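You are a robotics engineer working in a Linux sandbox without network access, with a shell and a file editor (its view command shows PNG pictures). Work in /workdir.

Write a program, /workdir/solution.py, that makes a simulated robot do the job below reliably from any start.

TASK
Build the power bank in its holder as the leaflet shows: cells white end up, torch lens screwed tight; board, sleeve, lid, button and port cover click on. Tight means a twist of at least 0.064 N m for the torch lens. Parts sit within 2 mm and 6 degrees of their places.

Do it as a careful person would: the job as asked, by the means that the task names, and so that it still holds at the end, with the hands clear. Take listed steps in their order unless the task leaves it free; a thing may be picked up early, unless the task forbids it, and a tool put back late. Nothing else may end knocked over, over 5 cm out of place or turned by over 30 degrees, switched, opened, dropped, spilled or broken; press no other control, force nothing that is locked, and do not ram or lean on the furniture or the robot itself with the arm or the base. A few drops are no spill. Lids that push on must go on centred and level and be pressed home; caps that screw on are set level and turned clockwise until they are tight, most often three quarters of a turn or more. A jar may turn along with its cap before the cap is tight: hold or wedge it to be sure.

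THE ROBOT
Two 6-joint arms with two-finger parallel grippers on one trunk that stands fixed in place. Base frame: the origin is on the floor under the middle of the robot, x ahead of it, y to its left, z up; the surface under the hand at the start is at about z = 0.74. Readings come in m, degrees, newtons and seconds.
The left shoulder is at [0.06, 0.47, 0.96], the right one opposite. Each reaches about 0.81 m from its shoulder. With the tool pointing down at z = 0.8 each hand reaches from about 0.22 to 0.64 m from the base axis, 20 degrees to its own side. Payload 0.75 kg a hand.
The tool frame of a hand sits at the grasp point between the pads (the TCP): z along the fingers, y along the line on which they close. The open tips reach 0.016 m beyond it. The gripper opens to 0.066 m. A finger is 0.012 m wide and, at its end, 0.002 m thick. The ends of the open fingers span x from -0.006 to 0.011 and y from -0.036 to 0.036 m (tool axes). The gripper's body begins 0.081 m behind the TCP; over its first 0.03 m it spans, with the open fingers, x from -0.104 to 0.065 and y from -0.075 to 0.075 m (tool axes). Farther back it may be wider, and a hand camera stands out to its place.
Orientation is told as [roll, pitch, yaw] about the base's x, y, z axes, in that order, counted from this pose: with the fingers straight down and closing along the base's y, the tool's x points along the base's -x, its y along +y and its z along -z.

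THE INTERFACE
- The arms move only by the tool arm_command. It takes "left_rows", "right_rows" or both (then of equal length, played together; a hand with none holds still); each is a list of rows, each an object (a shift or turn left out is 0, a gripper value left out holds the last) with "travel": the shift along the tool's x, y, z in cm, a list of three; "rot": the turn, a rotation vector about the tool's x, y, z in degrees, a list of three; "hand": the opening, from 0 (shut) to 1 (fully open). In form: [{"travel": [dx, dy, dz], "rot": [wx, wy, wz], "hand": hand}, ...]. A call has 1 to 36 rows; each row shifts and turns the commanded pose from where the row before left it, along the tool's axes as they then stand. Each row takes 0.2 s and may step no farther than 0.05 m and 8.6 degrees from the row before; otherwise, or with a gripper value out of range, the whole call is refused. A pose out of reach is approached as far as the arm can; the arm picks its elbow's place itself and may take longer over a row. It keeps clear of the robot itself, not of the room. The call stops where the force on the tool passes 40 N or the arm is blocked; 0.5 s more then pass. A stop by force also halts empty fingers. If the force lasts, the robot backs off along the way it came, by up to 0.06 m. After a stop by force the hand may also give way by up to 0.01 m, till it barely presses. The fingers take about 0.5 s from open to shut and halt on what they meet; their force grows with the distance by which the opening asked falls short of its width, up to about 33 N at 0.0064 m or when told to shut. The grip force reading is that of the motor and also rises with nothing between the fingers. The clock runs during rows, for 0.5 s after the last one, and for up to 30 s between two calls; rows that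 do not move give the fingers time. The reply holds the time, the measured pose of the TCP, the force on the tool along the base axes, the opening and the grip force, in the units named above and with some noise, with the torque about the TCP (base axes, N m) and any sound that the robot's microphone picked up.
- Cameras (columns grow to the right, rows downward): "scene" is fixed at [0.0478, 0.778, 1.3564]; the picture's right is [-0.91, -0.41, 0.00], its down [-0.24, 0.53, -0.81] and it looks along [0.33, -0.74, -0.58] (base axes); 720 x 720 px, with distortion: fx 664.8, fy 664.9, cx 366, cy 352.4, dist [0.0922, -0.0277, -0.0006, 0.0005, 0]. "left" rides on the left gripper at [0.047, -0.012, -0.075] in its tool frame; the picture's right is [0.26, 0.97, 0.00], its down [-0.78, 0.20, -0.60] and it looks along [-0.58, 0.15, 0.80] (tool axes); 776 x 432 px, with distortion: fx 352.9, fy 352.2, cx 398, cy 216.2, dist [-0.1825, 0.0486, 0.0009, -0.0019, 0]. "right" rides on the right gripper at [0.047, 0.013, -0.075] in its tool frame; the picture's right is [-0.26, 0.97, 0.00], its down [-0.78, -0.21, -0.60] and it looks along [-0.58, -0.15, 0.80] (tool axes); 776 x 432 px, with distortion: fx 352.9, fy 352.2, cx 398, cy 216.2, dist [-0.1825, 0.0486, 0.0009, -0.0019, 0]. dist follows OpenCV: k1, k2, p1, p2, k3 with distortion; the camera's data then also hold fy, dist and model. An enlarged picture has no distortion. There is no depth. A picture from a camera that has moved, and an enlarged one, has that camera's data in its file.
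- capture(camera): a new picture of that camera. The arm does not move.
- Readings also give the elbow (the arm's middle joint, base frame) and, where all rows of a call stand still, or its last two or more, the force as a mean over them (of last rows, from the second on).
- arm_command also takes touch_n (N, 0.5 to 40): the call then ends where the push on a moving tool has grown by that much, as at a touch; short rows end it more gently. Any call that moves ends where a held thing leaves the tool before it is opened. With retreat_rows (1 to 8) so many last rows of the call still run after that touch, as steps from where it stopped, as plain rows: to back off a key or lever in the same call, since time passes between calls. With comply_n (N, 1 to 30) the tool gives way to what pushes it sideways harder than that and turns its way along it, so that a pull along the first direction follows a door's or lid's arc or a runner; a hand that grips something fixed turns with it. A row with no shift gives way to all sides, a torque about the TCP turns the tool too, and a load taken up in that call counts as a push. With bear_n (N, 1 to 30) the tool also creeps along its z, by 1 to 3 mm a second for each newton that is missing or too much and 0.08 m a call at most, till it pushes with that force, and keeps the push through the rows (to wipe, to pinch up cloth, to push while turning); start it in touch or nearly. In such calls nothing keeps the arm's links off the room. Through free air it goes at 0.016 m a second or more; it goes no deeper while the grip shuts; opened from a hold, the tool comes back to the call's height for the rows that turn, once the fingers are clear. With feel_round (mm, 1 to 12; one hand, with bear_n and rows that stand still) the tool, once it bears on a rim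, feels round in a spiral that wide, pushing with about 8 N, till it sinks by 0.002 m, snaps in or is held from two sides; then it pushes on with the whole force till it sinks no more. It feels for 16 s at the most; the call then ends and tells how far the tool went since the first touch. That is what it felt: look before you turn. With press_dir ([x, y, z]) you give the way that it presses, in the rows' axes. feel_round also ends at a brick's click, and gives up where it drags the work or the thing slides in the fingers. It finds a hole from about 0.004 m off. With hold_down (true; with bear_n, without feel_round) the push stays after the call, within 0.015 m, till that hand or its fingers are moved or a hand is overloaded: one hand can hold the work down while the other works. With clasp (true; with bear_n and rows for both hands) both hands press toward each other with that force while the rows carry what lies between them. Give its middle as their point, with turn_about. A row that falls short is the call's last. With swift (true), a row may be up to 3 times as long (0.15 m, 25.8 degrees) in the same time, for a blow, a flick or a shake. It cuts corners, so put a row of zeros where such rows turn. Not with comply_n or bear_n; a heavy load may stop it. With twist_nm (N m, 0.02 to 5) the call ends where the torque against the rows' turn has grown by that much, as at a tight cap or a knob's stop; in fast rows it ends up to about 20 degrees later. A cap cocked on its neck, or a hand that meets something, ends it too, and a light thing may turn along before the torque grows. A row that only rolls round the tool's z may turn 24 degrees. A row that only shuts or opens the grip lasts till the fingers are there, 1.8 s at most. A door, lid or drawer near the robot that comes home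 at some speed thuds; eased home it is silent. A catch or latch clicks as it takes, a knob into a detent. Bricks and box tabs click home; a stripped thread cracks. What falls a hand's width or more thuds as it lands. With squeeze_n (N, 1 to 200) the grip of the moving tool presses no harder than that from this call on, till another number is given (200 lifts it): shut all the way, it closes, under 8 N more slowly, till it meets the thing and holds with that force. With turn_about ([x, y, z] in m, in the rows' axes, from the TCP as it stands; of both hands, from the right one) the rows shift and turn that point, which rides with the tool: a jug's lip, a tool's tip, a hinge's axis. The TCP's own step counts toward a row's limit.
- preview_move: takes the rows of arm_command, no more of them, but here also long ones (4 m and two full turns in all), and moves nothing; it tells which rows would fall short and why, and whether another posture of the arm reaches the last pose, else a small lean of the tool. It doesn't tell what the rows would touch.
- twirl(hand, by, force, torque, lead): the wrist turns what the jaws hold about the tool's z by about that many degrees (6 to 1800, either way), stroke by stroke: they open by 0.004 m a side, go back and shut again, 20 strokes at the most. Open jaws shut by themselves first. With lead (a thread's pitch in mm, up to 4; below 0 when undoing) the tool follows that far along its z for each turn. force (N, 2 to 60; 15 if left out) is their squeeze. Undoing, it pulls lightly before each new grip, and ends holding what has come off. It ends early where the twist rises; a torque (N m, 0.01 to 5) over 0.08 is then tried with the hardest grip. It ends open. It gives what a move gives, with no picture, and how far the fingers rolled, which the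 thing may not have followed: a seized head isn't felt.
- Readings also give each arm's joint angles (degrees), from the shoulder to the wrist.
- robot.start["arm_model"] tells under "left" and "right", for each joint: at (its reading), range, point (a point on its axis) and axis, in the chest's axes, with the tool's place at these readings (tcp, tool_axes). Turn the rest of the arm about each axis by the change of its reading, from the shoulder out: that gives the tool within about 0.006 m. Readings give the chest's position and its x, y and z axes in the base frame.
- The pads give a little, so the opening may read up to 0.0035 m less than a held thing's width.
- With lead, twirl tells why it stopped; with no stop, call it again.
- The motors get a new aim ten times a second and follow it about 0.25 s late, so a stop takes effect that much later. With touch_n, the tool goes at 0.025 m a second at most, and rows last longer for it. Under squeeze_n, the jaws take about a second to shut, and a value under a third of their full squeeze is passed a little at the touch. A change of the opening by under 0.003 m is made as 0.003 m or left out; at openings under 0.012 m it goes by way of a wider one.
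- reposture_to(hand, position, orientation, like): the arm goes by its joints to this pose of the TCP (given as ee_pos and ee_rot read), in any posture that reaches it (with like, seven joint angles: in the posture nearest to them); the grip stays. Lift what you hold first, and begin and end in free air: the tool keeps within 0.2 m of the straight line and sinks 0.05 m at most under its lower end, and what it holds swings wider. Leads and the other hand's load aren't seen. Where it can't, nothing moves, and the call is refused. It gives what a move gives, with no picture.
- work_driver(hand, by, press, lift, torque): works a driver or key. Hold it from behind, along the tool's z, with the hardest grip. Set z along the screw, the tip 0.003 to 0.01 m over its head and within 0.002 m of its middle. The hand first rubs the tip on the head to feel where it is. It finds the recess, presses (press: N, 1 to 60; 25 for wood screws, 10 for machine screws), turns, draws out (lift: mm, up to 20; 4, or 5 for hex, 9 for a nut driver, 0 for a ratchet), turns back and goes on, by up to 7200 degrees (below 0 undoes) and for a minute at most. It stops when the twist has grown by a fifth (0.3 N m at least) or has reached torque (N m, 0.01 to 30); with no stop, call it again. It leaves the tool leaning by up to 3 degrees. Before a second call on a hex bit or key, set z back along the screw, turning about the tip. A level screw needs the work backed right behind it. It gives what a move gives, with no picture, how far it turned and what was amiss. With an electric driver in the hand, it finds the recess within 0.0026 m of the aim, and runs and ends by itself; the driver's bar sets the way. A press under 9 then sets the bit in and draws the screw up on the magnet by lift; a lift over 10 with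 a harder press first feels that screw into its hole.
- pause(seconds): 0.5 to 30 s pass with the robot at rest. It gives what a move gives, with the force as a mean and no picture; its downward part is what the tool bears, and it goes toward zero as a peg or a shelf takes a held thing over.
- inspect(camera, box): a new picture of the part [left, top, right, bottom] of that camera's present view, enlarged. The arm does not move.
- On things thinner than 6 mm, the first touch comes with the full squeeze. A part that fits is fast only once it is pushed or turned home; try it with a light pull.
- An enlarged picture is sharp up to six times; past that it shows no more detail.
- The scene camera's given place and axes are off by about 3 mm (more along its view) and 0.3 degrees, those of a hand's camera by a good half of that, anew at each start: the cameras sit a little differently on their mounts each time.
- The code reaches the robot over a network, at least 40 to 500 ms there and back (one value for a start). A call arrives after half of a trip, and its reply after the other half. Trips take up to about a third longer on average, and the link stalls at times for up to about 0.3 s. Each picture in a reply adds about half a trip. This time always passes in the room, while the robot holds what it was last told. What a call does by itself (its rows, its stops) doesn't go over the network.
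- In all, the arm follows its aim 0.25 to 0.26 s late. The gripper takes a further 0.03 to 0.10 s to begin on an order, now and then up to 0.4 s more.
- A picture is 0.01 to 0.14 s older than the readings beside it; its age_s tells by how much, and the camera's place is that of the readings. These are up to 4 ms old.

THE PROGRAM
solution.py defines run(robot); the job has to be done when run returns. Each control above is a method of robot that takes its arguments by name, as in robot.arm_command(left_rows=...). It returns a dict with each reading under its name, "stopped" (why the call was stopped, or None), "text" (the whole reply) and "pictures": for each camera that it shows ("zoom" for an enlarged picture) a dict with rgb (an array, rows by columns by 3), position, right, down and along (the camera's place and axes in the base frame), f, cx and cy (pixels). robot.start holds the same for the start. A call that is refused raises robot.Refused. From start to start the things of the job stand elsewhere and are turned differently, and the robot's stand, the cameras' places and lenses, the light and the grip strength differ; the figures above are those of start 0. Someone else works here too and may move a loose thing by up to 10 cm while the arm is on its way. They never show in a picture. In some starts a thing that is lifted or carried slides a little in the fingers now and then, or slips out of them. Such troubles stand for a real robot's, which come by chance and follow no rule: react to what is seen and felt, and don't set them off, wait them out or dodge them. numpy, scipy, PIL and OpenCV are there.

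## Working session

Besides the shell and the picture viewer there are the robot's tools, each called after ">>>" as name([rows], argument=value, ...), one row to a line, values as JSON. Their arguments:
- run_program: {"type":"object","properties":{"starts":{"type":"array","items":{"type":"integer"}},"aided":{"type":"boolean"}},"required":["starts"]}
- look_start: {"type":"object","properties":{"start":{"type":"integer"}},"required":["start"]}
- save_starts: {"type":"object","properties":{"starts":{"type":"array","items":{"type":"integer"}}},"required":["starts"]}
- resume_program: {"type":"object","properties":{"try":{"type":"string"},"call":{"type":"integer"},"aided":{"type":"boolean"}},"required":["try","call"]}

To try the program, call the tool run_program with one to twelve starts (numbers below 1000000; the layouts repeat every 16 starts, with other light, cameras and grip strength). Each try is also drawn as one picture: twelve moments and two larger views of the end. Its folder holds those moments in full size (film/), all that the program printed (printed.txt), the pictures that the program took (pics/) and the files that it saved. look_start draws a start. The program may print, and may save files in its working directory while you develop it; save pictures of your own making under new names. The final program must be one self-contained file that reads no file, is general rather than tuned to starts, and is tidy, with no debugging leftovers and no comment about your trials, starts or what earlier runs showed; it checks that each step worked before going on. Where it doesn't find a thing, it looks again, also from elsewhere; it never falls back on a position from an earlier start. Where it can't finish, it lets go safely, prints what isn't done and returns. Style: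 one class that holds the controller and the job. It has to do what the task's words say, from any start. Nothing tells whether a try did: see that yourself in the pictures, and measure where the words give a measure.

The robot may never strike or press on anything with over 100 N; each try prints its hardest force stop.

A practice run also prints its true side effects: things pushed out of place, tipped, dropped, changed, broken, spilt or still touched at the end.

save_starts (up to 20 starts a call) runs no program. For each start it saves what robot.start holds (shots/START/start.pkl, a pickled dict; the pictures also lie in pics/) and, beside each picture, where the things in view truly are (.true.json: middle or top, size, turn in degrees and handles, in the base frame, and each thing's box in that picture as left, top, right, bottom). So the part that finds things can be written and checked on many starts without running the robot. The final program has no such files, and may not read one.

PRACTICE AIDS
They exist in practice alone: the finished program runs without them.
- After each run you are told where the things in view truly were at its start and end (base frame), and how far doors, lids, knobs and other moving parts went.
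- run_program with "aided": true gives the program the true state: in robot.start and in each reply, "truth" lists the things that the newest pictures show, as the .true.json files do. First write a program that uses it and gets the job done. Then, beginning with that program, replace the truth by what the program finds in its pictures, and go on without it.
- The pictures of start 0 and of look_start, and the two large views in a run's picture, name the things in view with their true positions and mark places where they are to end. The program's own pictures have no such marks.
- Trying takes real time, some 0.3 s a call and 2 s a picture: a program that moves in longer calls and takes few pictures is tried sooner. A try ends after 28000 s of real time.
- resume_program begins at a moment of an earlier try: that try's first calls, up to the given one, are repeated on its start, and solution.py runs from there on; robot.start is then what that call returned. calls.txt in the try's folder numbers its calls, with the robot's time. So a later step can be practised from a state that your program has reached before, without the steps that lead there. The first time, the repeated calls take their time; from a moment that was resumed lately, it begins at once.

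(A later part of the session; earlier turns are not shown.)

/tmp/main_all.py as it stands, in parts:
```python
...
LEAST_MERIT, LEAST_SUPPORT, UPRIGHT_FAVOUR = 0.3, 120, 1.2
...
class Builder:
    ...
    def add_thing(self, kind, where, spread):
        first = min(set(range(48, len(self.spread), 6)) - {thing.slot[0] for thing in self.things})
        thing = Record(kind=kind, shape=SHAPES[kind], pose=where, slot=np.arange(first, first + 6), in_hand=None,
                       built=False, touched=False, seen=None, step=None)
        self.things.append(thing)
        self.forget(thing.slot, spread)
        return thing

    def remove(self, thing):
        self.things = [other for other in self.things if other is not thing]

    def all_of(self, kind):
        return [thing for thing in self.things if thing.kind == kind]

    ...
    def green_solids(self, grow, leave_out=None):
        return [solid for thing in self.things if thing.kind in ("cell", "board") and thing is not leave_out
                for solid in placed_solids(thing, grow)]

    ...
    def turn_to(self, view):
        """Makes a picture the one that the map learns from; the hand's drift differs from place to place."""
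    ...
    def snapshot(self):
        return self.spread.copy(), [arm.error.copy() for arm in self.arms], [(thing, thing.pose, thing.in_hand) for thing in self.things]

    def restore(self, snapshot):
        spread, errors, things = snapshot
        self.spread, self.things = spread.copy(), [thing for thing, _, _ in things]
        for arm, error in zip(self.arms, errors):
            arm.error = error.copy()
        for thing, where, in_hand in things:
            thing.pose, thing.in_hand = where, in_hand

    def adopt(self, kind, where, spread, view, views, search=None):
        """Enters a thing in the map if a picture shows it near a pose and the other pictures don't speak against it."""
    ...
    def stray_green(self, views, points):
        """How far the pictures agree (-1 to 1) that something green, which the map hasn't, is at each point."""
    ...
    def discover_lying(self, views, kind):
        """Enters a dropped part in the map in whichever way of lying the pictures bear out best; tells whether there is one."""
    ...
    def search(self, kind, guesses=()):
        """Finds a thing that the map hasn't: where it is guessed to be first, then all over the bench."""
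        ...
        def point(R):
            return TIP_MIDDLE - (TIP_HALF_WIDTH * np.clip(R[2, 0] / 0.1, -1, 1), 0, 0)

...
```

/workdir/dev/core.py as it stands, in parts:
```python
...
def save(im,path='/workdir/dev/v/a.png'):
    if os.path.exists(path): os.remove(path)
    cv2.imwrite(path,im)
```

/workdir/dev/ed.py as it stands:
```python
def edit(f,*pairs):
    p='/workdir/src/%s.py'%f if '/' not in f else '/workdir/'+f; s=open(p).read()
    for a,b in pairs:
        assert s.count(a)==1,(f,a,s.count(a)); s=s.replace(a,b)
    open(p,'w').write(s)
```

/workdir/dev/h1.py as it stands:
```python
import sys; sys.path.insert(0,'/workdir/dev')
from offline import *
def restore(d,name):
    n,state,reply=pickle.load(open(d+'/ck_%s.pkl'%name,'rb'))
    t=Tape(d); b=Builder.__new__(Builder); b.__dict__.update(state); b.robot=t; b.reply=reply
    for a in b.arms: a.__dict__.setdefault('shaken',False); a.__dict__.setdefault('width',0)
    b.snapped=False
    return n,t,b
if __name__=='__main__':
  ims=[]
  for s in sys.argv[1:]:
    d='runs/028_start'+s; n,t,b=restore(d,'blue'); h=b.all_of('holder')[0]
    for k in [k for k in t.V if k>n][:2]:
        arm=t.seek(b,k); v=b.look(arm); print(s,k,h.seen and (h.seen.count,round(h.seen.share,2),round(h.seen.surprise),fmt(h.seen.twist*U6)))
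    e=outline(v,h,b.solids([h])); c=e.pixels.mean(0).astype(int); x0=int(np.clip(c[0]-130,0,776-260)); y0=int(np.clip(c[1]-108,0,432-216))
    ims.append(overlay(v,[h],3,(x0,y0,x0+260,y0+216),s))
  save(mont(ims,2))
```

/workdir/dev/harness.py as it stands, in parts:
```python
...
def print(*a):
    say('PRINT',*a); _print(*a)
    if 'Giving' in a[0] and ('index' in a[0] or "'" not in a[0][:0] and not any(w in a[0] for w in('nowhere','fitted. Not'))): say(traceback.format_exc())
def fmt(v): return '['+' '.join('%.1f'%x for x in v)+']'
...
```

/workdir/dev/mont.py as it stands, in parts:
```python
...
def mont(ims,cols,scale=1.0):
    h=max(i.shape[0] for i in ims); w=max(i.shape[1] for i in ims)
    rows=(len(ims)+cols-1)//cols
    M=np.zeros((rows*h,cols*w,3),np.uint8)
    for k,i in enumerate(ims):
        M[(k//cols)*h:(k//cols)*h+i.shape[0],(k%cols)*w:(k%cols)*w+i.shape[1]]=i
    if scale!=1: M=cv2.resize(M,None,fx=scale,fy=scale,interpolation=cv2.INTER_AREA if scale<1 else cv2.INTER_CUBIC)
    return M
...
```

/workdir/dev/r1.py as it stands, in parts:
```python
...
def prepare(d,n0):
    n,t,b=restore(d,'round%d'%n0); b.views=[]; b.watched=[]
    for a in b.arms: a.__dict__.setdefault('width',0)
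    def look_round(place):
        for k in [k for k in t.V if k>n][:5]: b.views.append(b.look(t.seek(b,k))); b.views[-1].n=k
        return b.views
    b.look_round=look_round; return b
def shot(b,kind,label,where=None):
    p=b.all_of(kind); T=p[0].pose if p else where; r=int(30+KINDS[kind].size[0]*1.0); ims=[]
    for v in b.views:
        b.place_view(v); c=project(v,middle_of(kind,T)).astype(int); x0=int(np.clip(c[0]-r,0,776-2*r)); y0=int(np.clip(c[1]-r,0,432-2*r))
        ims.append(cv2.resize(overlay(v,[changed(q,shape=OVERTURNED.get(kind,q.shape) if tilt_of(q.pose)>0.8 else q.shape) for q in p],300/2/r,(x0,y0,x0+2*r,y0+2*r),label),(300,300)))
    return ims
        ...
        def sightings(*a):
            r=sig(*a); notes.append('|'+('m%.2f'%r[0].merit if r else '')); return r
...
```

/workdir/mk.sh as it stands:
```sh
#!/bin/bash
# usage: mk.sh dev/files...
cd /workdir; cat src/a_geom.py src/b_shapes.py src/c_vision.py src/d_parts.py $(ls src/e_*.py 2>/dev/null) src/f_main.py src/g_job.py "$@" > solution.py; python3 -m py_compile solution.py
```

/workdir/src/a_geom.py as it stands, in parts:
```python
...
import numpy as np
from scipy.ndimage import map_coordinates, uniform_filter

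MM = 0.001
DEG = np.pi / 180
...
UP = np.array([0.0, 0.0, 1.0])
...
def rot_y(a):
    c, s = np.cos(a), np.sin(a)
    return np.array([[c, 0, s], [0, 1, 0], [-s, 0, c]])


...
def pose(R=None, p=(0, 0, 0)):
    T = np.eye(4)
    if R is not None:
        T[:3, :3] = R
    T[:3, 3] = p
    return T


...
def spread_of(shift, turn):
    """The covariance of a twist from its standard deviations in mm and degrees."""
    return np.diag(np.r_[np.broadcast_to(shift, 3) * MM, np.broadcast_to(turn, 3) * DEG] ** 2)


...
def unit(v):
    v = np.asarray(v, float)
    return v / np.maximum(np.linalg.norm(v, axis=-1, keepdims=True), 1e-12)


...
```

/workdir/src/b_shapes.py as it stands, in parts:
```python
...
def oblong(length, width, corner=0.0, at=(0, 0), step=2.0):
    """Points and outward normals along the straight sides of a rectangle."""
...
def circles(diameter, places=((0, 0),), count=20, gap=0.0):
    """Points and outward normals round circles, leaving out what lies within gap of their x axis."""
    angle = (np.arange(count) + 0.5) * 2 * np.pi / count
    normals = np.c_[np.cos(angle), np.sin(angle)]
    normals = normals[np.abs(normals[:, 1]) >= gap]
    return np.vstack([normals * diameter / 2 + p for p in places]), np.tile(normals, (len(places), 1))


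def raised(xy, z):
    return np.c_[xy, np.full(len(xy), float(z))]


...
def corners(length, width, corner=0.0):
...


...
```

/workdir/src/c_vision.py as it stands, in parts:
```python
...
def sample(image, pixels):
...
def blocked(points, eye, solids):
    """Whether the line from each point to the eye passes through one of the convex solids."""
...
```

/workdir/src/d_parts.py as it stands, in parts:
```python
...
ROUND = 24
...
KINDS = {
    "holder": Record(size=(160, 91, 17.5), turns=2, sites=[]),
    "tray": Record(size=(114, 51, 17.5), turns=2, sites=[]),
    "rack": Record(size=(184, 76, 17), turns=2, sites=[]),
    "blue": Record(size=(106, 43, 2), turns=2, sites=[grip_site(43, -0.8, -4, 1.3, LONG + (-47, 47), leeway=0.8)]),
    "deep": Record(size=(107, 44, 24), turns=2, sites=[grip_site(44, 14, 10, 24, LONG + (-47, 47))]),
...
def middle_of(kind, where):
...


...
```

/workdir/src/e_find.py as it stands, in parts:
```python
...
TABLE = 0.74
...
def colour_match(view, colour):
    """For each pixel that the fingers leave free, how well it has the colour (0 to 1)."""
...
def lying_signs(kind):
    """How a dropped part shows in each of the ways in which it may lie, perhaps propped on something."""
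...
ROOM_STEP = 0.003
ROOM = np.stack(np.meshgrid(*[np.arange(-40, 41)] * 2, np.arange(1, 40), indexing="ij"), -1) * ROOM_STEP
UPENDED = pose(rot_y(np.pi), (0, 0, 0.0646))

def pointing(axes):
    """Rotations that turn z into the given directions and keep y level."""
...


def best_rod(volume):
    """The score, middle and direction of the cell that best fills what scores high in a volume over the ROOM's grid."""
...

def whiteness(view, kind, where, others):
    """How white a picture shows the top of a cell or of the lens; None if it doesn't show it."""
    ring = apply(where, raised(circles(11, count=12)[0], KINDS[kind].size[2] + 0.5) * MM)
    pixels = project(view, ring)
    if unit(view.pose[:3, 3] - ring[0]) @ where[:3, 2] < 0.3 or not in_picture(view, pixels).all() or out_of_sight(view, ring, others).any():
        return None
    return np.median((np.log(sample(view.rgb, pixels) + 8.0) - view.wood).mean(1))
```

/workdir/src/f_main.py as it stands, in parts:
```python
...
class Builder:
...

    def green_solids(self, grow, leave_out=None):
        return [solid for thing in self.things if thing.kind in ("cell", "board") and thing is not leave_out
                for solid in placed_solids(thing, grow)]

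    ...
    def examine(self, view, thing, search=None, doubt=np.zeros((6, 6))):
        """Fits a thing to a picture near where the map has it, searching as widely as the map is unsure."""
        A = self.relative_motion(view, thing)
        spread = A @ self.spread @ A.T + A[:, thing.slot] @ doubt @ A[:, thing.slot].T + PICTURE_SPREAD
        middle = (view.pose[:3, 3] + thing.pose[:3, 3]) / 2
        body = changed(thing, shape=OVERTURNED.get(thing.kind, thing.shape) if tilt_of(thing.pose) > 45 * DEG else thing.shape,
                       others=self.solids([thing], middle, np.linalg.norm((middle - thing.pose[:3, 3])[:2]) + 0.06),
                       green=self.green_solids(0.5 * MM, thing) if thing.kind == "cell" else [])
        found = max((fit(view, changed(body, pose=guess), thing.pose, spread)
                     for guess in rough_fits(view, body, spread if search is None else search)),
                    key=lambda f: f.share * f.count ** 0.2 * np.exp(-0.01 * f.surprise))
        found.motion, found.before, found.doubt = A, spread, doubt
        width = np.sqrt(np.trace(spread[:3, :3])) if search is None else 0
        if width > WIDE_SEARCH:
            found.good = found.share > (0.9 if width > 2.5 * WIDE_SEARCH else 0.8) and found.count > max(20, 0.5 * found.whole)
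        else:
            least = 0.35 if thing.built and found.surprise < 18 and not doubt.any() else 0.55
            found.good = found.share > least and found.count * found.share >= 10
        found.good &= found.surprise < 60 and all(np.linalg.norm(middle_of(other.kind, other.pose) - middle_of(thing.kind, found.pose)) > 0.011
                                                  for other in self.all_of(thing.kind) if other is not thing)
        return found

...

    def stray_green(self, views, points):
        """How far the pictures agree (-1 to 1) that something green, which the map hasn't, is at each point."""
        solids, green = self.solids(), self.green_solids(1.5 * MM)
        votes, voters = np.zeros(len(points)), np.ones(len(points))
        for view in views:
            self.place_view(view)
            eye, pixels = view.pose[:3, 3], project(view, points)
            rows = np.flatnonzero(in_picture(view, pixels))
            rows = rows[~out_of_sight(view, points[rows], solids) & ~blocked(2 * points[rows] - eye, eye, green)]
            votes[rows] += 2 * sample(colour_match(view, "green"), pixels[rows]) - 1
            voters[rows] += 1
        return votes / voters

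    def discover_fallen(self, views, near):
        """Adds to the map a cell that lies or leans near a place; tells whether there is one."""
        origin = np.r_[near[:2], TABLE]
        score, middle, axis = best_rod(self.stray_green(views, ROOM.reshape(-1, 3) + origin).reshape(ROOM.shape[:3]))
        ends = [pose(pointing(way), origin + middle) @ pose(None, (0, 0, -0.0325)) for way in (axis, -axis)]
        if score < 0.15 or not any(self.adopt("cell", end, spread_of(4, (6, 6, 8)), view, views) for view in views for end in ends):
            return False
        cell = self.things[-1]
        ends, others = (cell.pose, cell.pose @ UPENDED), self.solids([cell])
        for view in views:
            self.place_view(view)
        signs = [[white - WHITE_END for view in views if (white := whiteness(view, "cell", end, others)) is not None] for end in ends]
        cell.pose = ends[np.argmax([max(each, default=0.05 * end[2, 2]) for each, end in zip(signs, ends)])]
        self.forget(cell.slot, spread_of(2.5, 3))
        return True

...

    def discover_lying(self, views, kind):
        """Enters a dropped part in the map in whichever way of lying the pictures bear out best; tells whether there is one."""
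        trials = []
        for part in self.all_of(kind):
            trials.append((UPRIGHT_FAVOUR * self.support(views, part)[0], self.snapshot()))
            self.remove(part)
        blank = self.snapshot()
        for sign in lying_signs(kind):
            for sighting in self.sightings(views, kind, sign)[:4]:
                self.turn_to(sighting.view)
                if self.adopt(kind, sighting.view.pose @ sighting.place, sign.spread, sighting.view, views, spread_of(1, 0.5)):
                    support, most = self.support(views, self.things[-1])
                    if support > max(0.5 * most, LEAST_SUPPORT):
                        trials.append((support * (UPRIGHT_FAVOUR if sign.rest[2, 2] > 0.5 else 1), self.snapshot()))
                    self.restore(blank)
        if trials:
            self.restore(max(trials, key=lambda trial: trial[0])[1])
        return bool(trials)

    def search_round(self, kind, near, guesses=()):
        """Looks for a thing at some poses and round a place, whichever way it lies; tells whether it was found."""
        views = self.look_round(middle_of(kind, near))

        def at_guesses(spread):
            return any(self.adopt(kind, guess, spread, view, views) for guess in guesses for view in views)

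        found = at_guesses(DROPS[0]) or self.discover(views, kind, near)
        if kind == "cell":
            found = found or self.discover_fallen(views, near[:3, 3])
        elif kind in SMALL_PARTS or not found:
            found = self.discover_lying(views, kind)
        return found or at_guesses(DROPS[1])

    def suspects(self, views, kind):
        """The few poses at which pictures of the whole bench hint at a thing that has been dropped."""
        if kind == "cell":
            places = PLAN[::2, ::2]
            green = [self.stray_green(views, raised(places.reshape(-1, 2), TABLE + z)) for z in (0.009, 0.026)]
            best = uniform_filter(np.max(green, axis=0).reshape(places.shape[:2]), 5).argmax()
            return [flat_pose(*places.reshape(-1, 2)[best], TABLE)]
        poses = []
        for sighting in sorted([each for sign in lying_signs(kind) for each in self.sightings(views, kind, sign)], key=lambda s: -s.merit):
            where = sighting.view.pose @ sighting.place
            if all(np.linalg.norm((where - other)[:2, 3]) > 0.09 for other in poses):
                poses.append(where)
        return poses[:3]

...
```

```bash
cd /workdir && for d in runs/03[0-6]_start*; do if [ -f $d/ck_blue.pkl ]; then r=$(grep -E "Giving|built|FAILED" $d/printed.txt | cut -c1-90 | tr '\n' ' '); n=$(grep -c "Trying" $d/printed.txt); e=$(grep END $d/log.txt | cut -d' ' -f2); case "$r" in "The power"*) [ $n -gt 2 ] && echo "$d ok tries $n $e";; *) echo "$d $n $e $r";; esac; fi; done; cat runs/03[2-6]_start*/printed.txt | grep -E "Trying|While" | sort | uniq -c | sort -rn
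```

```text
runs/031_start80 13 809s Giving up: the cell couldn't be fitted. Not fitted: cell, shallow, red, board, sleeve, lid 
runs/031_start81 5 1331s Giving up: the sleeve is nowhere to be seen. Not fitted: sleeve, lid, lens, cover, button. 
runs/031_start82 ok tries 5 1873s
runs/031_start87 7 2300s FAILED at 1415 2300s 
runs/031_start88 ok tries 3 1641s
runs/031_start89 10 861s Giving up: the cell couldn't be fitted. Not fitted: cell, cell, shallow, red, board, sleev 
runs/032_start103 11 2236s Giving up: the sleeve couldn't be fitted. Not fitted: sleeve, lid, lens, cover, button. 
runs/032_start105 ok tries 3 1409s
runs/032_start106 ok tries 3 1627s
runs/032_start99 8 2298s FAILED at 1230 2298s 
runs/035_start113 3 2060s Giving up: the lens is nowhere to be seen. Not fitted: lens, cover, button. 
runs/035_start116 3 2294s Giving up: the lens is nowhere to be seen. Not fitted: lens, cover, button. FAILED at 1079 2294s 
runs/036_start125 ok tries 3 1544s
runs/036_start129 3 1319s Giving up: the sleeve is nowhere to be seen. Not fitted: sleeve, lid, lens, cover, button. 
     11 Trying again: the cell left the fingers.
      6 Trying again: the sleeve doesn't go in.
      5 Trying again: the shallow isn't where it should be.
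      5 Trying again: the lens isn't where it should be.
      4 Trying again: the cover isn't where it should be.
      3 Trying again: the fingers missed the cover.
      3 Trying again: the board isn't where it should be.
      2 Trying again: the sleeve left the fingers.
      2 Trying again: the cover left the fingers.
      2 Trying again: the button isn't where it should be.
      2 Trying again: no hand can bring the cover to its place.
      1 While putting it aside: the lens can't be centred.
      1 While putting it aside: the board left the fingers.
      1 Trying again: the sleeve doesn't go on.
      1 Trying again: the lens doesn't go on.
      1 Trying again: the fingers missed the button.
      1 Trying again: the fingers don't get round the shallow.
      1 Trying again: the deep left the fingers.
      1 Trying again: the deep isn't where it should be.
      1 Trying again: the board doesn't go on.
      1 Trying again: no hand can bring the sleeve to its place.
      1 Trying again: no hand can bring the cell to its place.
```

View /workdir/dev/v/c.png

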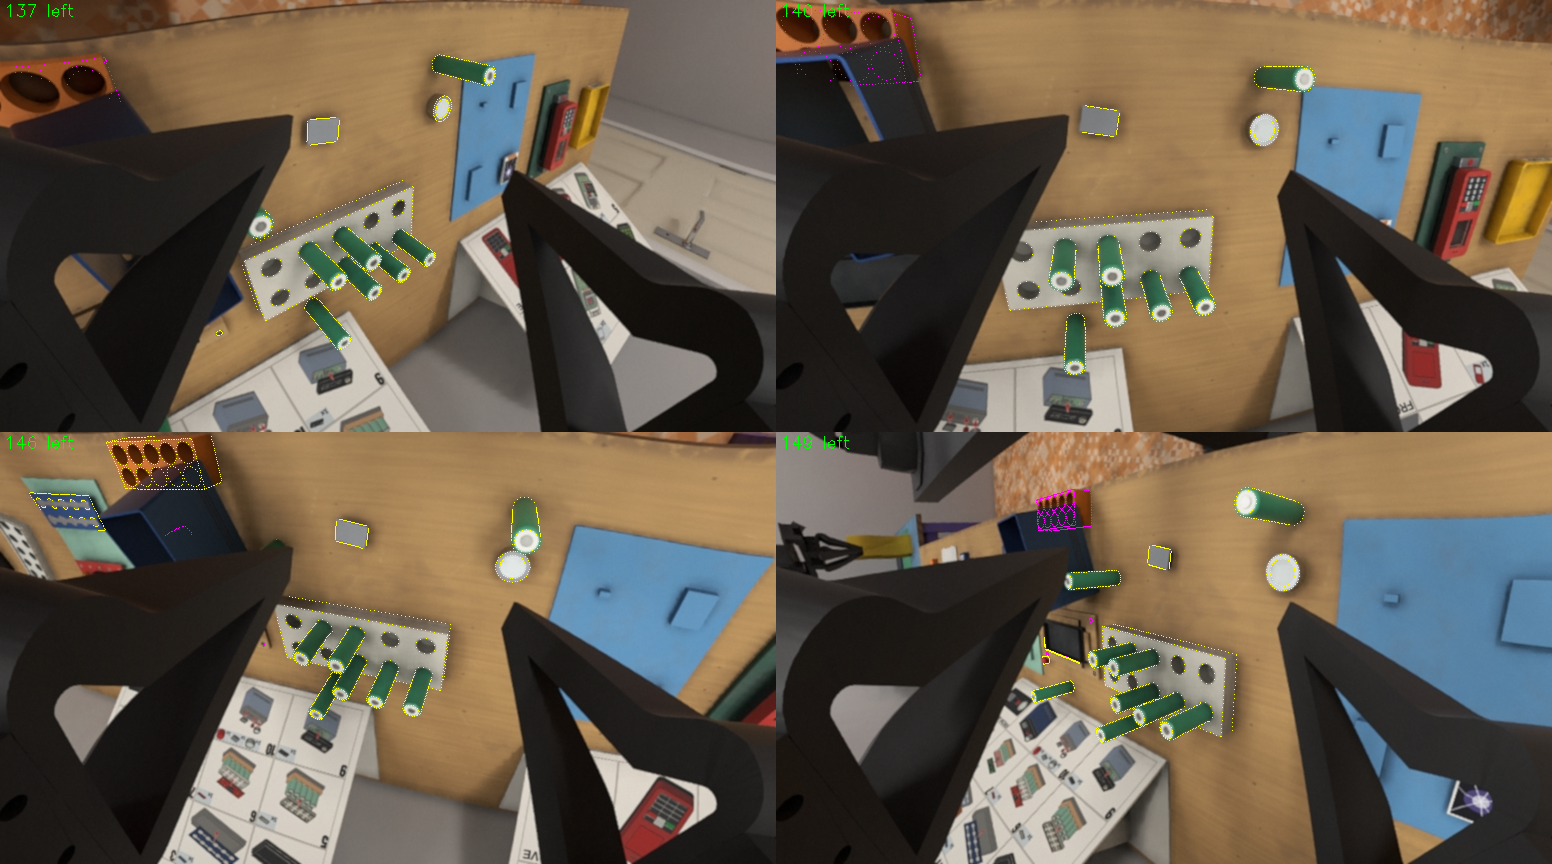

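View /workdir/dev/v/d.png

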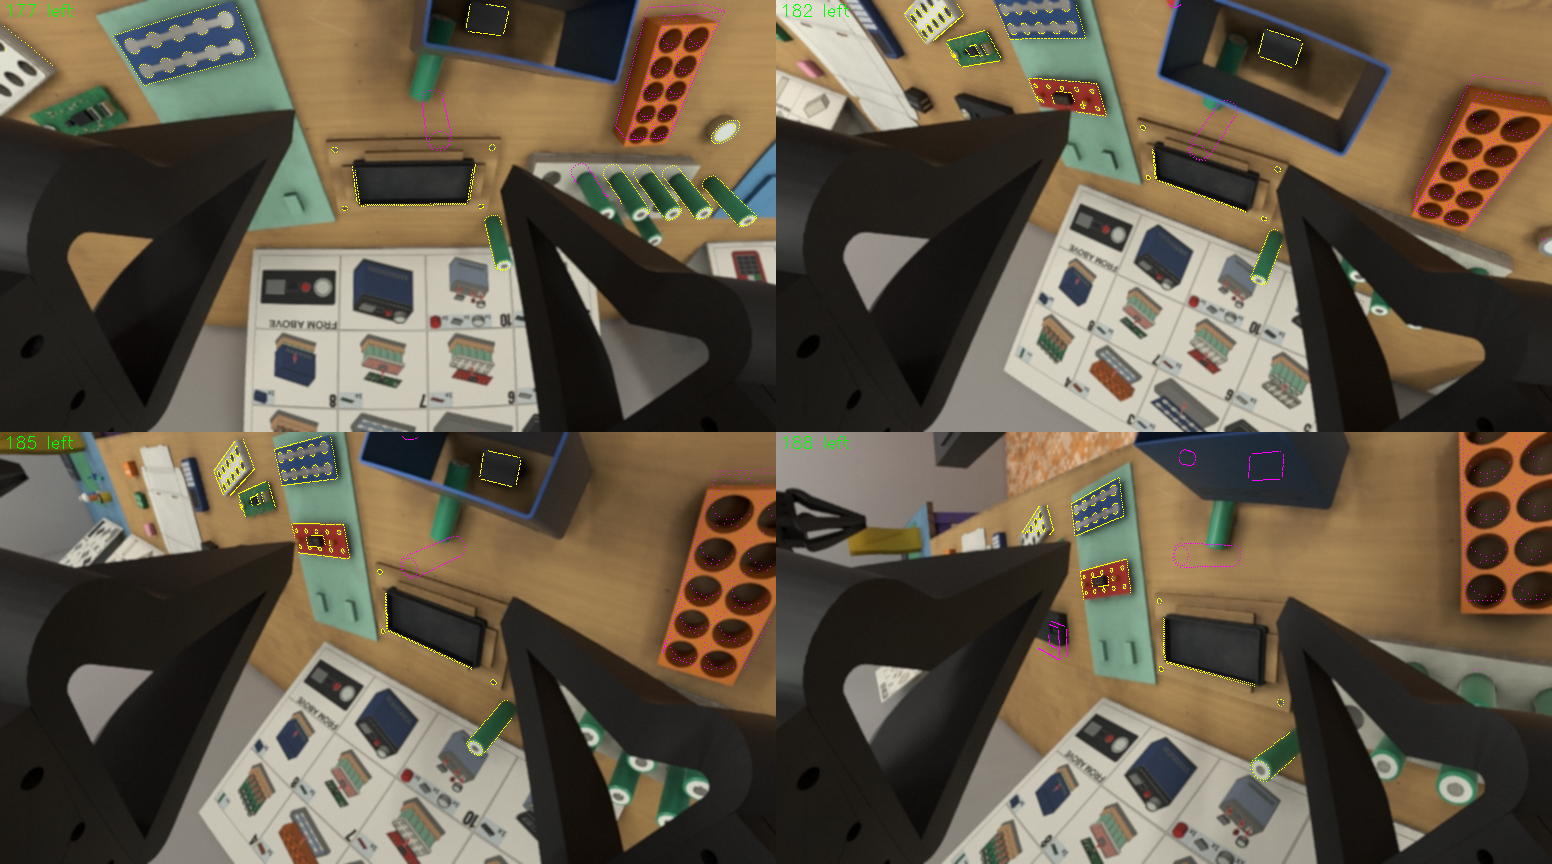

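```bash
cd /workdir && cp -r src old/src_0210 && cat > /tmp/e1.py <<'E'
import sys; sys.path.insert(0,'/workdir/dev'); from ed import edit
edit('a_geom',("from scipy.ndimage import map_coordinates, uniform_filter\n","from scipy.ndimage import map_coordinates, uniform_filter\nfrom scipy.spatial.transform import Rotation\n"))
s=open('/workdir/src/e_find.py').read()
a=s.index('UPENDED ='); b=s.index('def whiteness')
new='''
# For the parts that may come to rest at any slant: their colours, the things of like colour, and points just inside them.
BULKS = {
    "cell": Record(colours=("green",), alike=("cell", "board"),
                   points=np.vstack([raised(np.vstack([circles(12, count=6)[0], (0, 0)]), z) for z in np.linspace(-28, 28, 9)]) * MM),
    "sleeve": Record(colours=("navy", "blue"), alike=("lid", "tray", "blue"),
                     points=np.vstack([raised(oblong(109, 46, -0.8, step=15)[0], z) for z in (-38, 38)] + [
                         raised(corners(109, 46), z) for z in (-24, -8, 8, 24)]) * MM),
}


def both_ways_up(kind, middle, R):
    """The two poses of a part that fill the same room; a round one is turned so that its y axis is level."""
    if KINDS[kind].turns == ROUND:
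        level = unit(np.cross(UP, R[:, 2]) + (0, 1e-9, 0))
        R = np.c_[np.cross(level, R[:, 2]), level, R[:, 2]]
    return [pose(R @ rot_y(turn), middle) @ pose(None, (0, 0, -KINDS[kind].size[2] * MM / 2)) for turn in (0, np.pi)]


def best_fill(volume, inside):
    """The score, middle and turn at which some points best fill what scores high in a volume over the ROOM's grid."""
    random, size = np.random.default_rng(0), np.linalg.norm(inside, axis=1).max()
    smooth = uniform_filter(volume, int(0.4 * size / ROOM_STEP))
    middles = ROOM.reshape(-1, 3)[np.argsort(-smooth.ravel())[:600]]
    turns = Rotation.from_quat(random.normal(size=(600, 4)))
    for shift, turn in zip(np.geomspace(0.17 * size, 0.0005, 14), np.r_[1, np.geomspace(0.3, 0.01, 13)]):
        picks = random.integers(len(middles), size=3000)
        middles = middles[picks] + shift * random.normal(size=(3000, 3))
        turns = Rotation.from_rotvec(turn * random.normal(size=(3000, 3))) * turns[picks]
        points = middles[:, None] + np.einsum("hij,pj->hpi", turns.as_matrix(), inside)
        scores = map_coordinates(volume, np.moveaxis(points - ROOM[0, 0, 0], -1, 0) / ROOM_STEP, order=1, cval=-1).mean(1)
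        best = np.argsort(-scores)[:60]
        middles, turns = middles[best], turns[best]
    return scores.max(), middles[0], turns[0].as_matrix()


'''
open('/workdir/src/e_find.py','w').write(s[:a]+new+s[b:])
edit('f_main',
('''    def green_solids(self, grow, leave_out=None):
        return [solid for thing in self.things if thing.kind in ("cell", "board") and thing is not leave_out
''','''    def solids_like(self, kind, grow, leave_out=None):
        return [solid for thing in self.things if thing.kind in BULKS[kind].alike and thing is not leave_out
'''),
('green=self.green_solids(0.5 * MM, thing) if','green=self.solids_like("cell", 0.5 * MM, thing) if'),
('''    def stray_green(self, views, points):
        """How far the pictures agree (-1 to 1) that something green, which the map hasn't, is at each point."""
        solids, green = self.solids(), self.green_solids(1.5 * MM)
''','''    def stray_colour(self, views, kind, points):
        """How far the pictures agree (-1 to 1) that something of a kind's colour, which the map hasn't, is at each point."""
        solids, alike = self.solids(), self.solids_like(kind, 1.5 * MM)
'''),
('''~blocked(2 * points[rows] - eye, eye, green)]
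            votes[rows] += 2 * sample(colour_match(view, "green"), pixels[rows]) - 1
''','''~blocked(2 * points[rows] - eye, eye, alike)]
            votes[rows] += 2 * sample(np.max([colour_match(view, colour) for colour in BULKS[kind].colours], axis=0), pixels[rows]) - 1
'''),
('''    def discover_fallen(self, views, near):
        """Adds to the map a cell that lies or leans near a place; tells whether there is one."""
        origin = np.r_[near[:2], TABLE]
        score, middle, axis = best_rod(self.stray_green(views, ROOM.reshape(-1, 3) + origin).reshape(ROOM.shape[:3]))
        ends = [pose(pointing(way), origin + middle) @ pose(None, (0, 0, -0.0325)) for way in (axis, -axis)]
        if score < 0.15 or not any(self.adopt("cell", end, spread_of(4, (6, 6, 8)), view, views) for view in views for end in ends):
            return False
        cell = self.things[-1]
        ends, others = (cell.pose, cell.pose @ UPENDED), self.solids([cell])
''','''    def slanted(self, views, kind, near):
        """The poses in which a part may lie or lean near a place, by the room that its colour fills."""
        origin = np.r_[near[:2], TABLE]
        score, middle, R = best_fill(self.stray_colour(views, kind, ROOM.reshape(-1, 3) + origin).reshape(ROOM.shape[:3]), BULKS[kind].points)
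        return both_ways_up(kind, origin + middle, R) if score > 0.15 else []

    def discover_fallen(self, views, near):
        """Adds to the map a cell that lies or leans near a place; tells whether there is one."""
        ends = self.slanted(views, "cell", near)
        if not any(self.adopt("cell", end, spread_of(4, (6, 6, 8)), view, views) for view in views for end in ends):
            return False
        cell = self.things[-1]
        ends, others = both_ways_up("cell", middle_of("cell", cell.pose), cell.pose[:3, :3]), self.solids([cell])
'''),
('''    def discover_lying(self, views, kind):
        """Enters a dropped part in the map in whichever way of lying the pictures bear out best; tells whether there is one."""
        trials = []
        for part in self.all_of(kind):
            trials.append((UPRIGHT_FAVOUR * self.support(views, part)[0], self.snapshot()))
            self.remove(part)
        blank = self.snapshot()
        for sign in lying_signs(kind):
            for sighting in self.sightings(views, kind, sign)[:4]:
                self.turn_to(sighting.view)
                if self.adopt(kind, sighting.view.pose @ sighting.place, sign.spread, sighting.view, views, spread_of(1, 0.5)):
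                    support, most = self.support(views, self.things[-1])
                    if support > max(0.5 * most, LEAST_SUPPORT):
                        trials.append((support * (UPRIGHT_FAVOUR if sign.rest[2, 2] > 0.5 else 1), self.snapshot()))
                    self.restore(blank)
''','''    def discover_lying(self, views, kind, near):
        """Enters a dropped part in the map in whichever way of lying the pictures bear out best; tells whether there is one."""
        trials = []
        for part in self.all_of(kind):
            trials.append((UPRIGHT_FAVOUR * self.support(views, part)[0], self.snapshot()))
            self.remove(part)
        blank = self.snapshot()

        def weigh(where, spread, view, search=None):
            if self.adopt(kind, where, spread, view, views, search):
                support, most = self.support(views, self.things[-1])
                if support > max(0.5 * most, LEAST_SUPPORT):
                    trials.append((support * (UPRIGHT_FAVOUR if where[2, 2] > 0.9 else 1), self.snapshot()))
                self.restore(blank)

        for sign in lying_signs(kind):
            for sighting in self.sightings(views, kind, sign)[:4]:
                self.turn_to(sighting.view)
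                weigh(sighting.view.pose @ sighting.place, sign.spread, sighting.view, spread_of(1, 0.5))
        for where in self.slanted(views, kind, near) if kind in BULKS else ():
            for view in views:
                weigh(where, spread_of(4, 4), view)
'''),
("found = self.discover_lying(views, kind)","found = self.discover_lying(views, kind, middle_of(kind, near))"),
("green = [self.stray_green(views, raised(","green = [self.stray_colour(views, kind, raised("),
)
E
python3 /tmp/e1.py && ./mk.sh && grep -n "UPENDED\|stray_green\|green_solids\|pointing\|best_rod" src/*.py dev/harness.py
cat > dev/r7.py <<'E'
import sys; sys.path.insert(0,'/workdir/dev')
from r1 import *
ims=[]
for a in sys.argv[1:]:
    s,n0=a.split(':'); d='runs/037_start'+s; b=prepare(d,int(n0)); kind='sleeve'
    L=open(d+'/log.txt').read(); m=re.search(r'^%s \d+s ROUND sleeve \[([^\]]*)\]'%n0,L,re.M); p=np.array(m.group(1).split()[:3],float)/1000
    views=b.look_round(None); c0=time.process_time()
    origin=np.r_[p[:2],TABLE]; vol=b.stray_colour(views,kind,ROOM.reshape(-1,3)+origin).reshape(ROOM.shape[:3]); c1=time.process_time()
    sc,mid,R=best_fill(vol,BULKS[kind].points); print(a,'score %.2f'%sc,fmt((mid+origin)*1000),R[:,2],'cpu %.1f %.1f'%(c1-c0,time.process_time()-c1))
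    T=both_ways_up(kind,origin+mid,R)[0]; th=b.add_thing(kind,T,spread_of(4,4)); ims+=shot(b,kind,a)
save(mont(ims,5))
E
python3 dev/r7.py 135:256 135:145 124:125 131:175 121:134
```

```text
dev/harness.py:89:            c=s.things[-1]; say('  ends',[[None if (w:=whiteness(v,"cell",e,s.solids([c]))) is None else round(float(w),2) for v in views] for e in (c.pose,c.pose@UPENDED)])
135:256 score 0.49 [535.8 -321.8 783.5] [-0.12  0.   -0.99] cpu 6.0 0.4
135:145 score 0.52 [532.1 -322.6 786.1] [-0.23  0.   -0.97] cpu 6.3 0.4
124:125 score 0.47 [530.2 -293.9 776.0] [ 0.76  0.59 -0.29] cpu 6.9 0.4
131:175 score 0.12 [309.7 104.9 787.5] [ 0.31 -0.02 -0.95] cpu 6.3 0.4
121:134 score -0.37 [411.6 438.8 802.0] [ 0.05  1.   -0.  ] cpu 6.0 0.4
```

View /workdir/dev/v/a.png

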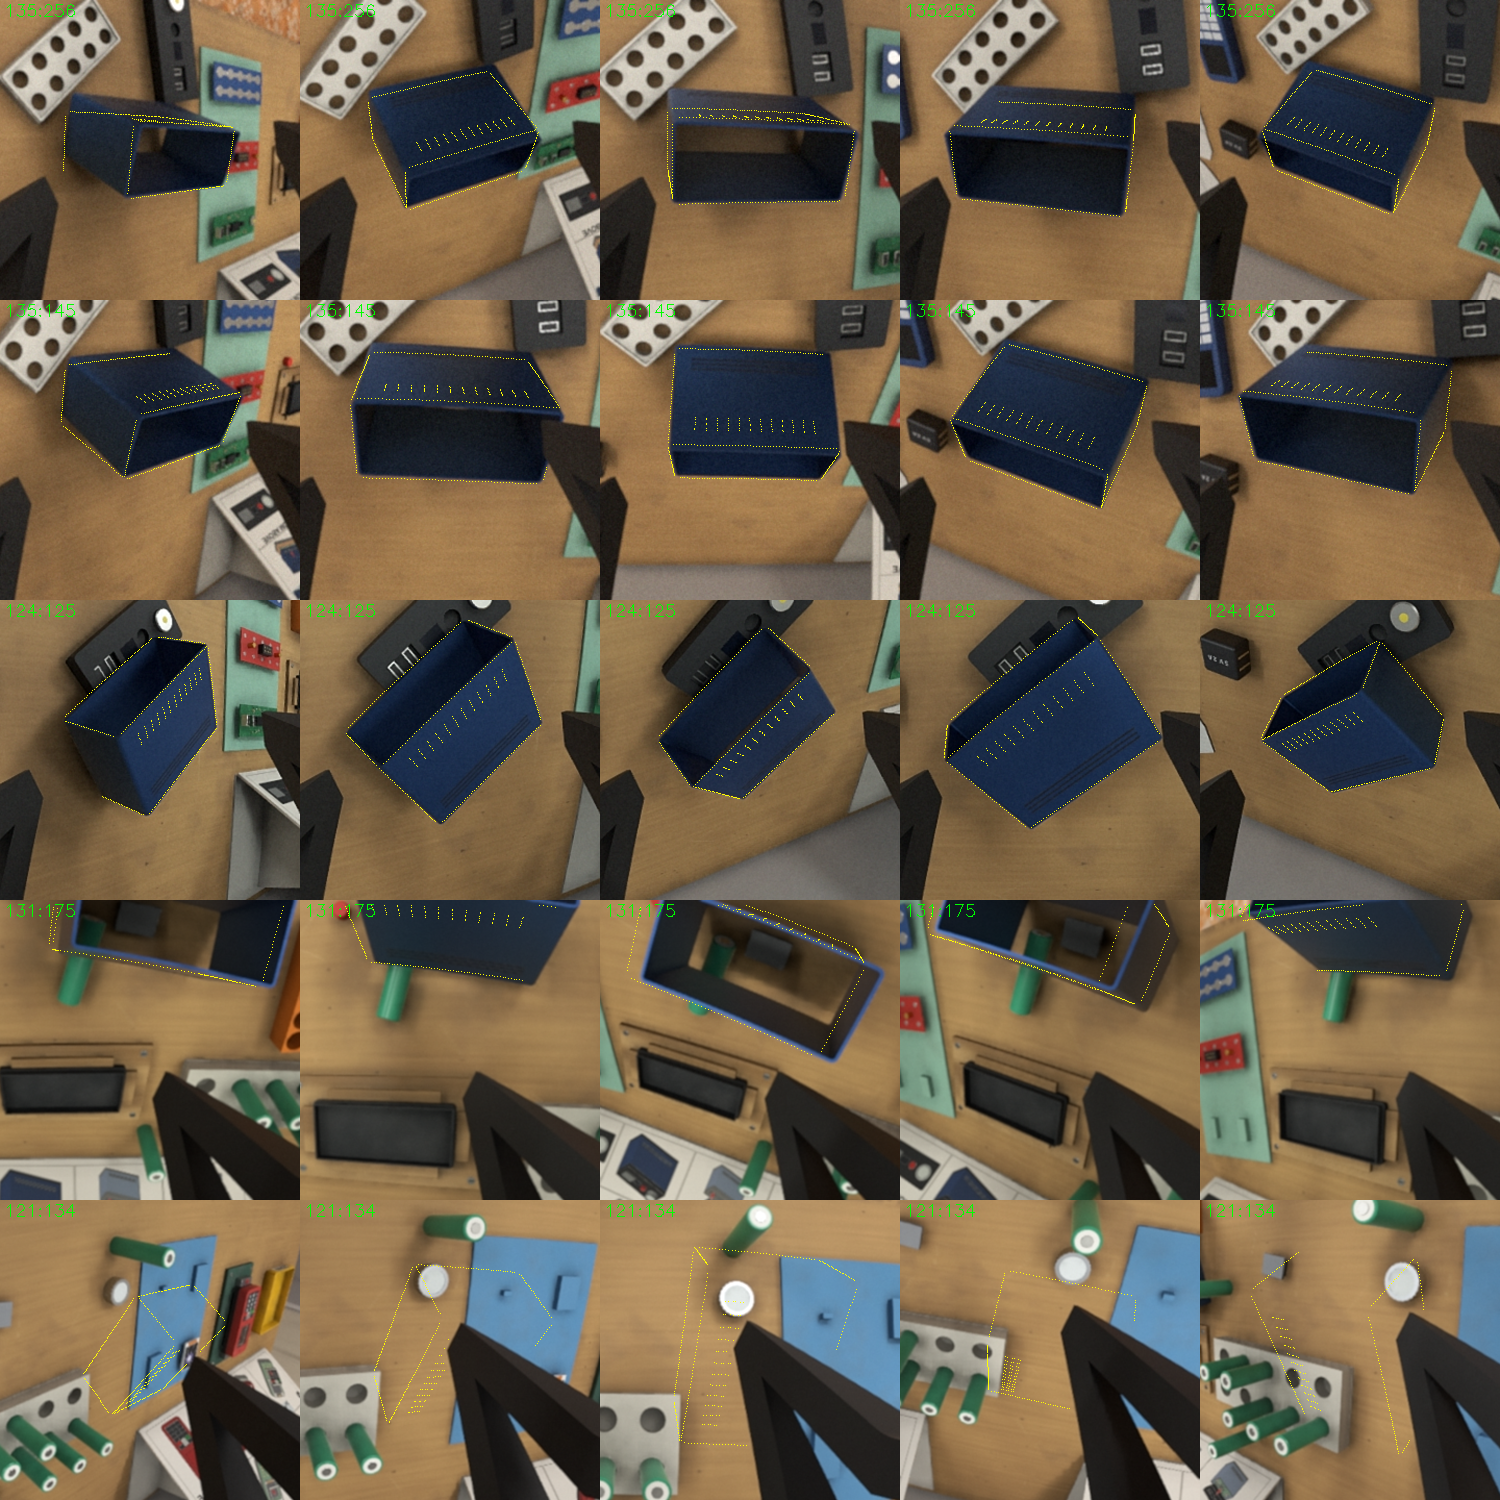

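```bash
cd /workdir && sed -i 's/for e in (c.pose,c.pose@UPENDED)/for e in both_ways_up("cell",middle_of("cell",c.pose),c.pose[:3,:3])/' dev/harness.py && (K=sleeve V=1 python3 dev/r1.py '037_start135' '037_start124' '037_start131' 2>&1 | cut -c1-330)
```

```text
037_124 sleeve 61 -> None | was NOT FOUND  cpu 12 | 16s | | | | |
037_124 sleeve 125 -> ('[530.1 -293.6 776.1]', 74) | was NOT FOUND  cpu 9 | 17s | | | | | 74/-142:1493(0.80) 74/-142:1480(0.79) 74/-141:1495(0.80) 74/-141:1486(0.79) 74/-141:1489(0.80) 106/38:646(0.35) 106/38:640(0.34) 106/39:631(0.34) 106/39:649(0.35) 106/39:631(0.34)
037_131 sleeve 61 -> ('[602.3 -198.4 766.0]', 90) | was FOUND [561.6 -193.3 766.0] axis [ 0.99 -0.12  0.  ]  | 15s | | | |m0.59 90/-7:1102(0.60) 90/-7:1087(0.59) 90/-7:1018(0.56) 90/173:682(0.39) |
037_131 sleeve 100 -> ('[603.4 -198.3 766.5]', 91) | was FOUND [562.7 -193.2 767.1] axis [ 0.99 -0.13 -0.01]  | 14s | | | |m0.68 91/-7:1436(0.76) 91/-7:1460(0.77) 91/-7:1445(0.76) 90/-7:1427(0.75) |
037_131 sleeve 175 -> None | was NOT FOUND  cpu 11 | 17s | | | | |
037_135 sleeve 60 -> None | was NOT FOUND  cpu 11 | 17s | | | | |
037_135 sleeve 122 -> ('[554.4 -238.8 788.7]', 8) | was FOUND [547.5 -239.7 747.8 -1.3 8.1 9.0] cpu 9 | 2s 
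037_135 sleeve 145 -> None | was NOT FOUND  cpu 9 | 16s | | | | | 19:971(0.44) 14:-110(-0.05)
037_135 sleeve 256 -> None | was NOT FOUND  cpu 8 | 17s | |m0.30 | | |
```

View /workdir/dev/v/a.png

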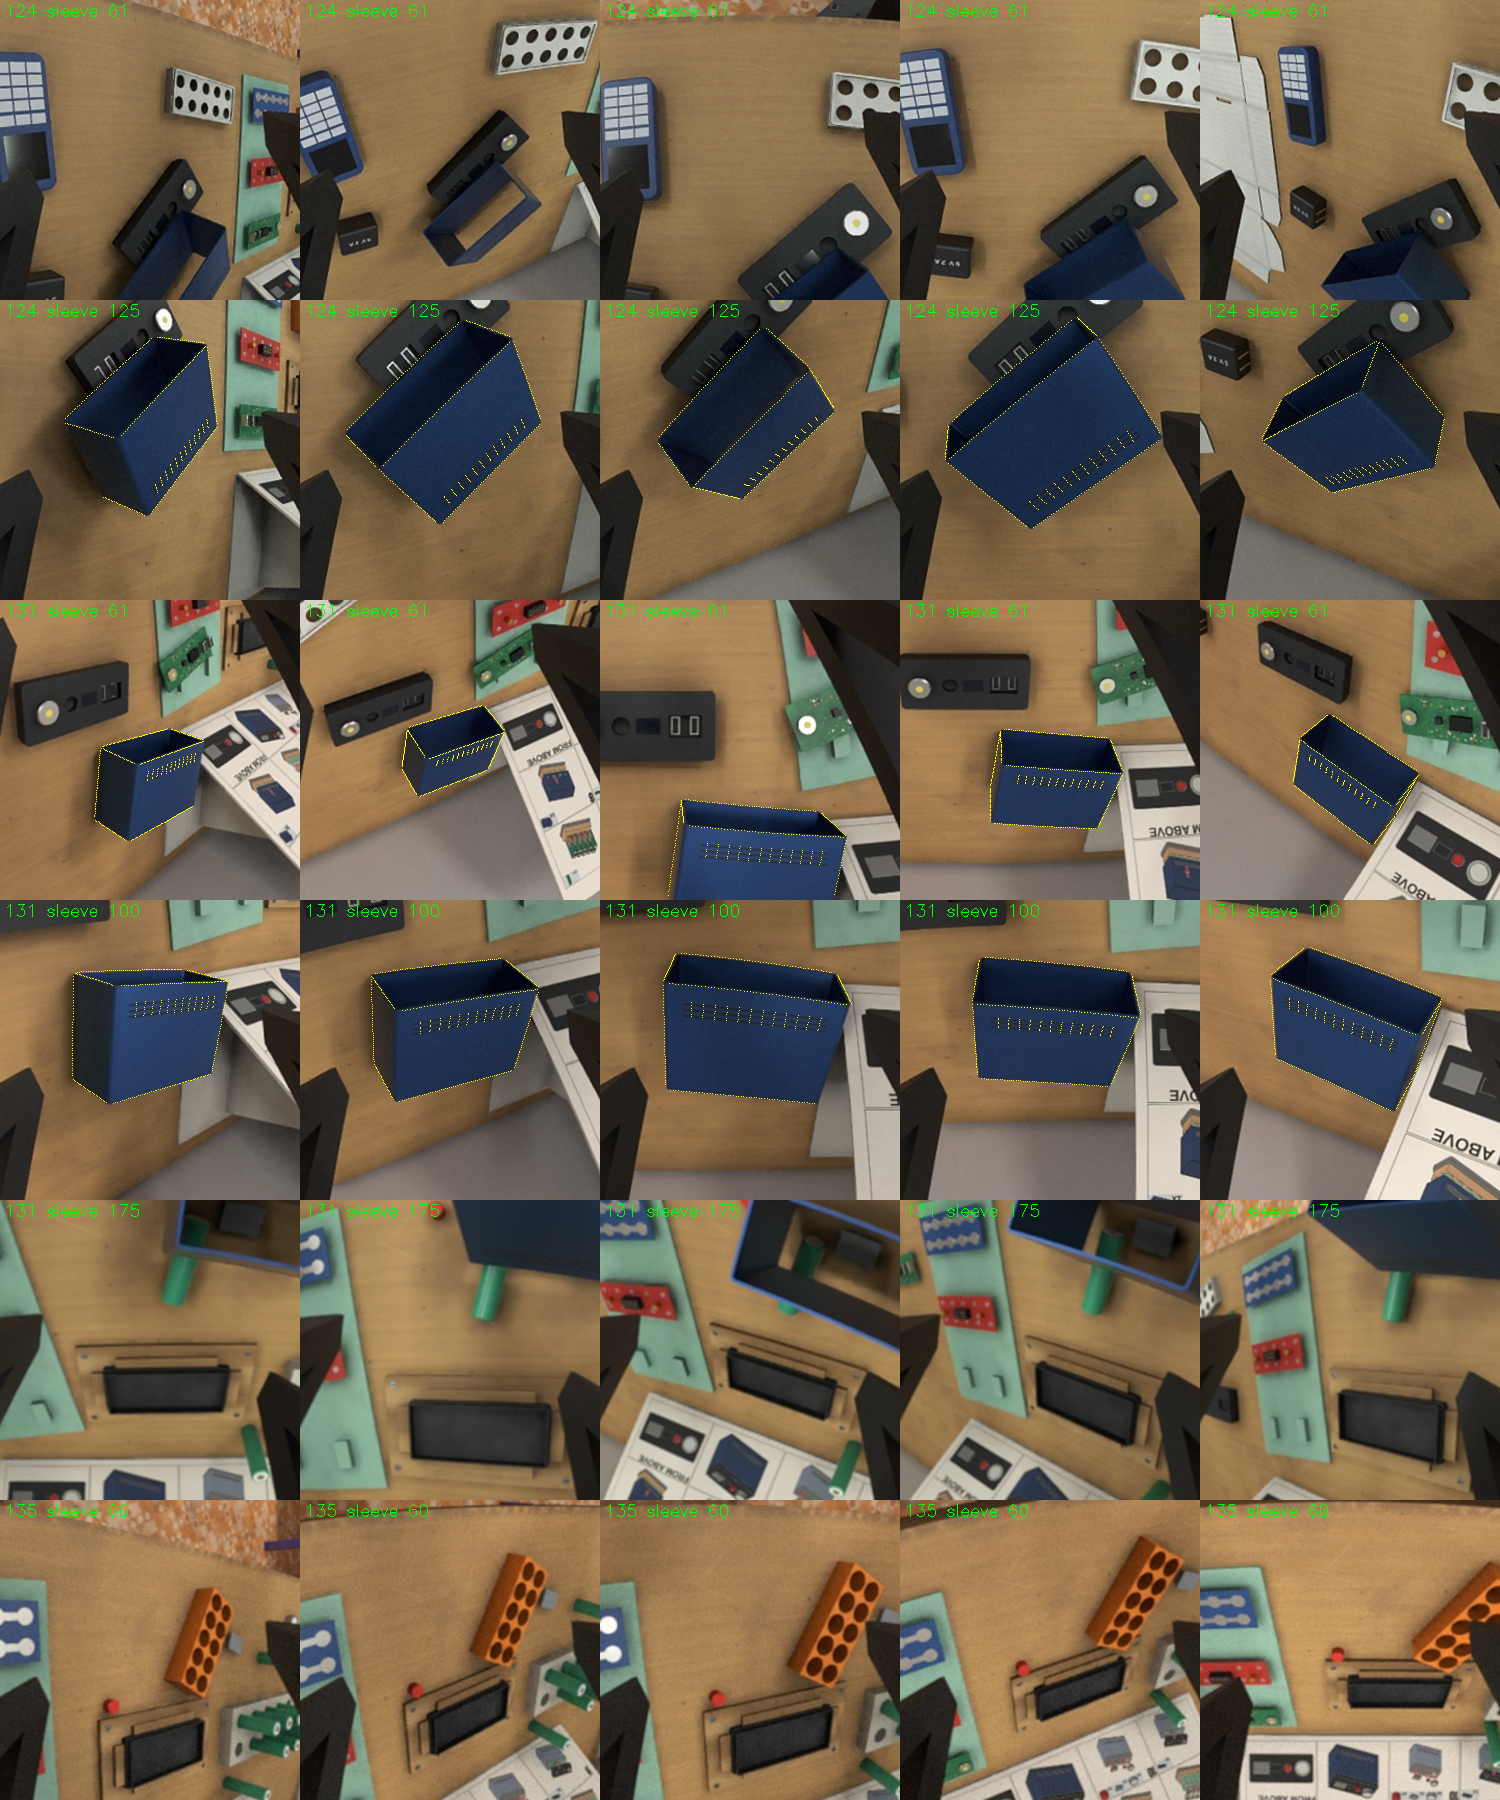

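```bash
cd /workdir && sed -i 's/colours=("navy", "blue")/colours=("navy", "blue", "black")/' src/e_find.py && python3 dev/r7.py 135:256 135:145 124:125 131:175 131:100 && (K=sleeve V=1 python3 dev/r1.py '037_start135' '037_start131' 2>&1 | cut -c1-330)
```

```text
135:256 score 0.55 [534.3 -321.3 784.8] [ 0.18 -0.01  0.98] cpu 6.1 0.4
135:145 score 0.55 [531.0 -321.9 787.6] [-0.28  0.01 -0.96] cpu 6.4 0.4
124:125 score 0.51 [529.9 -294.4 776.2] [ 0.75  0.59 -0.29] cpu 6.9 0.4
131:175 score -0.14 [473.5 101.2 810.0] [-0.39 -0.04 -0.92] cpu 6.8 0.4
131:100 score 0.45 [606.0 -195.7 787.6] [ 0.76 -0.17 -0.63] cpu 5.4 0.4
037_131 sleeve 61 -> ('[602.3 -198.4 766.0]', 90) | was FOUND [561.6 -193.3 766.0] axis [ 0.99 -0.12  0.  ]  | 16s | | | |m0.59 90/-7:1102(0.60) 90/-7:1087(0.59) 90/-7:1018(0.56) 90/173:682(0.39) |
037_131 sleeve 100 -> ('[603.4 -198.3 766.5]', 91) | was FOUND [562.7 -193.2 767.1] axis [ 0.99 -0.13 -0.01]  | 14s | | | |m0.68 91/-7:1436(0.76) 91/-7:1460(0.77) 91/-7:1445(0.76) 90/-7:1427(0.75) |
037_131 sleeve 175 -> None | was NOT FOUND  cpu 11 | 16s | | | | |
037_135 sleeve 60 -> None | was NOT FOUND  cpu 11 | 17s | | | | |
037_135 sleeve 122 -> ('[554.4 -238.8 788.7]', 8) | was FOUND [547.5 -239.7 747.8 -1.3 8.1 9.0] cpu 9 | 2s 
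037_135 sleeve 145 -> None | was NOT FOUND  cpu 9 | 13s | | | | |
037_135 sleeve 256 -> None | was NOT FOUND  cpu 8 | 16s | |m0.30 | | | 14:251(0.10) 14:193(0.08) 18:1059(0.43)
```

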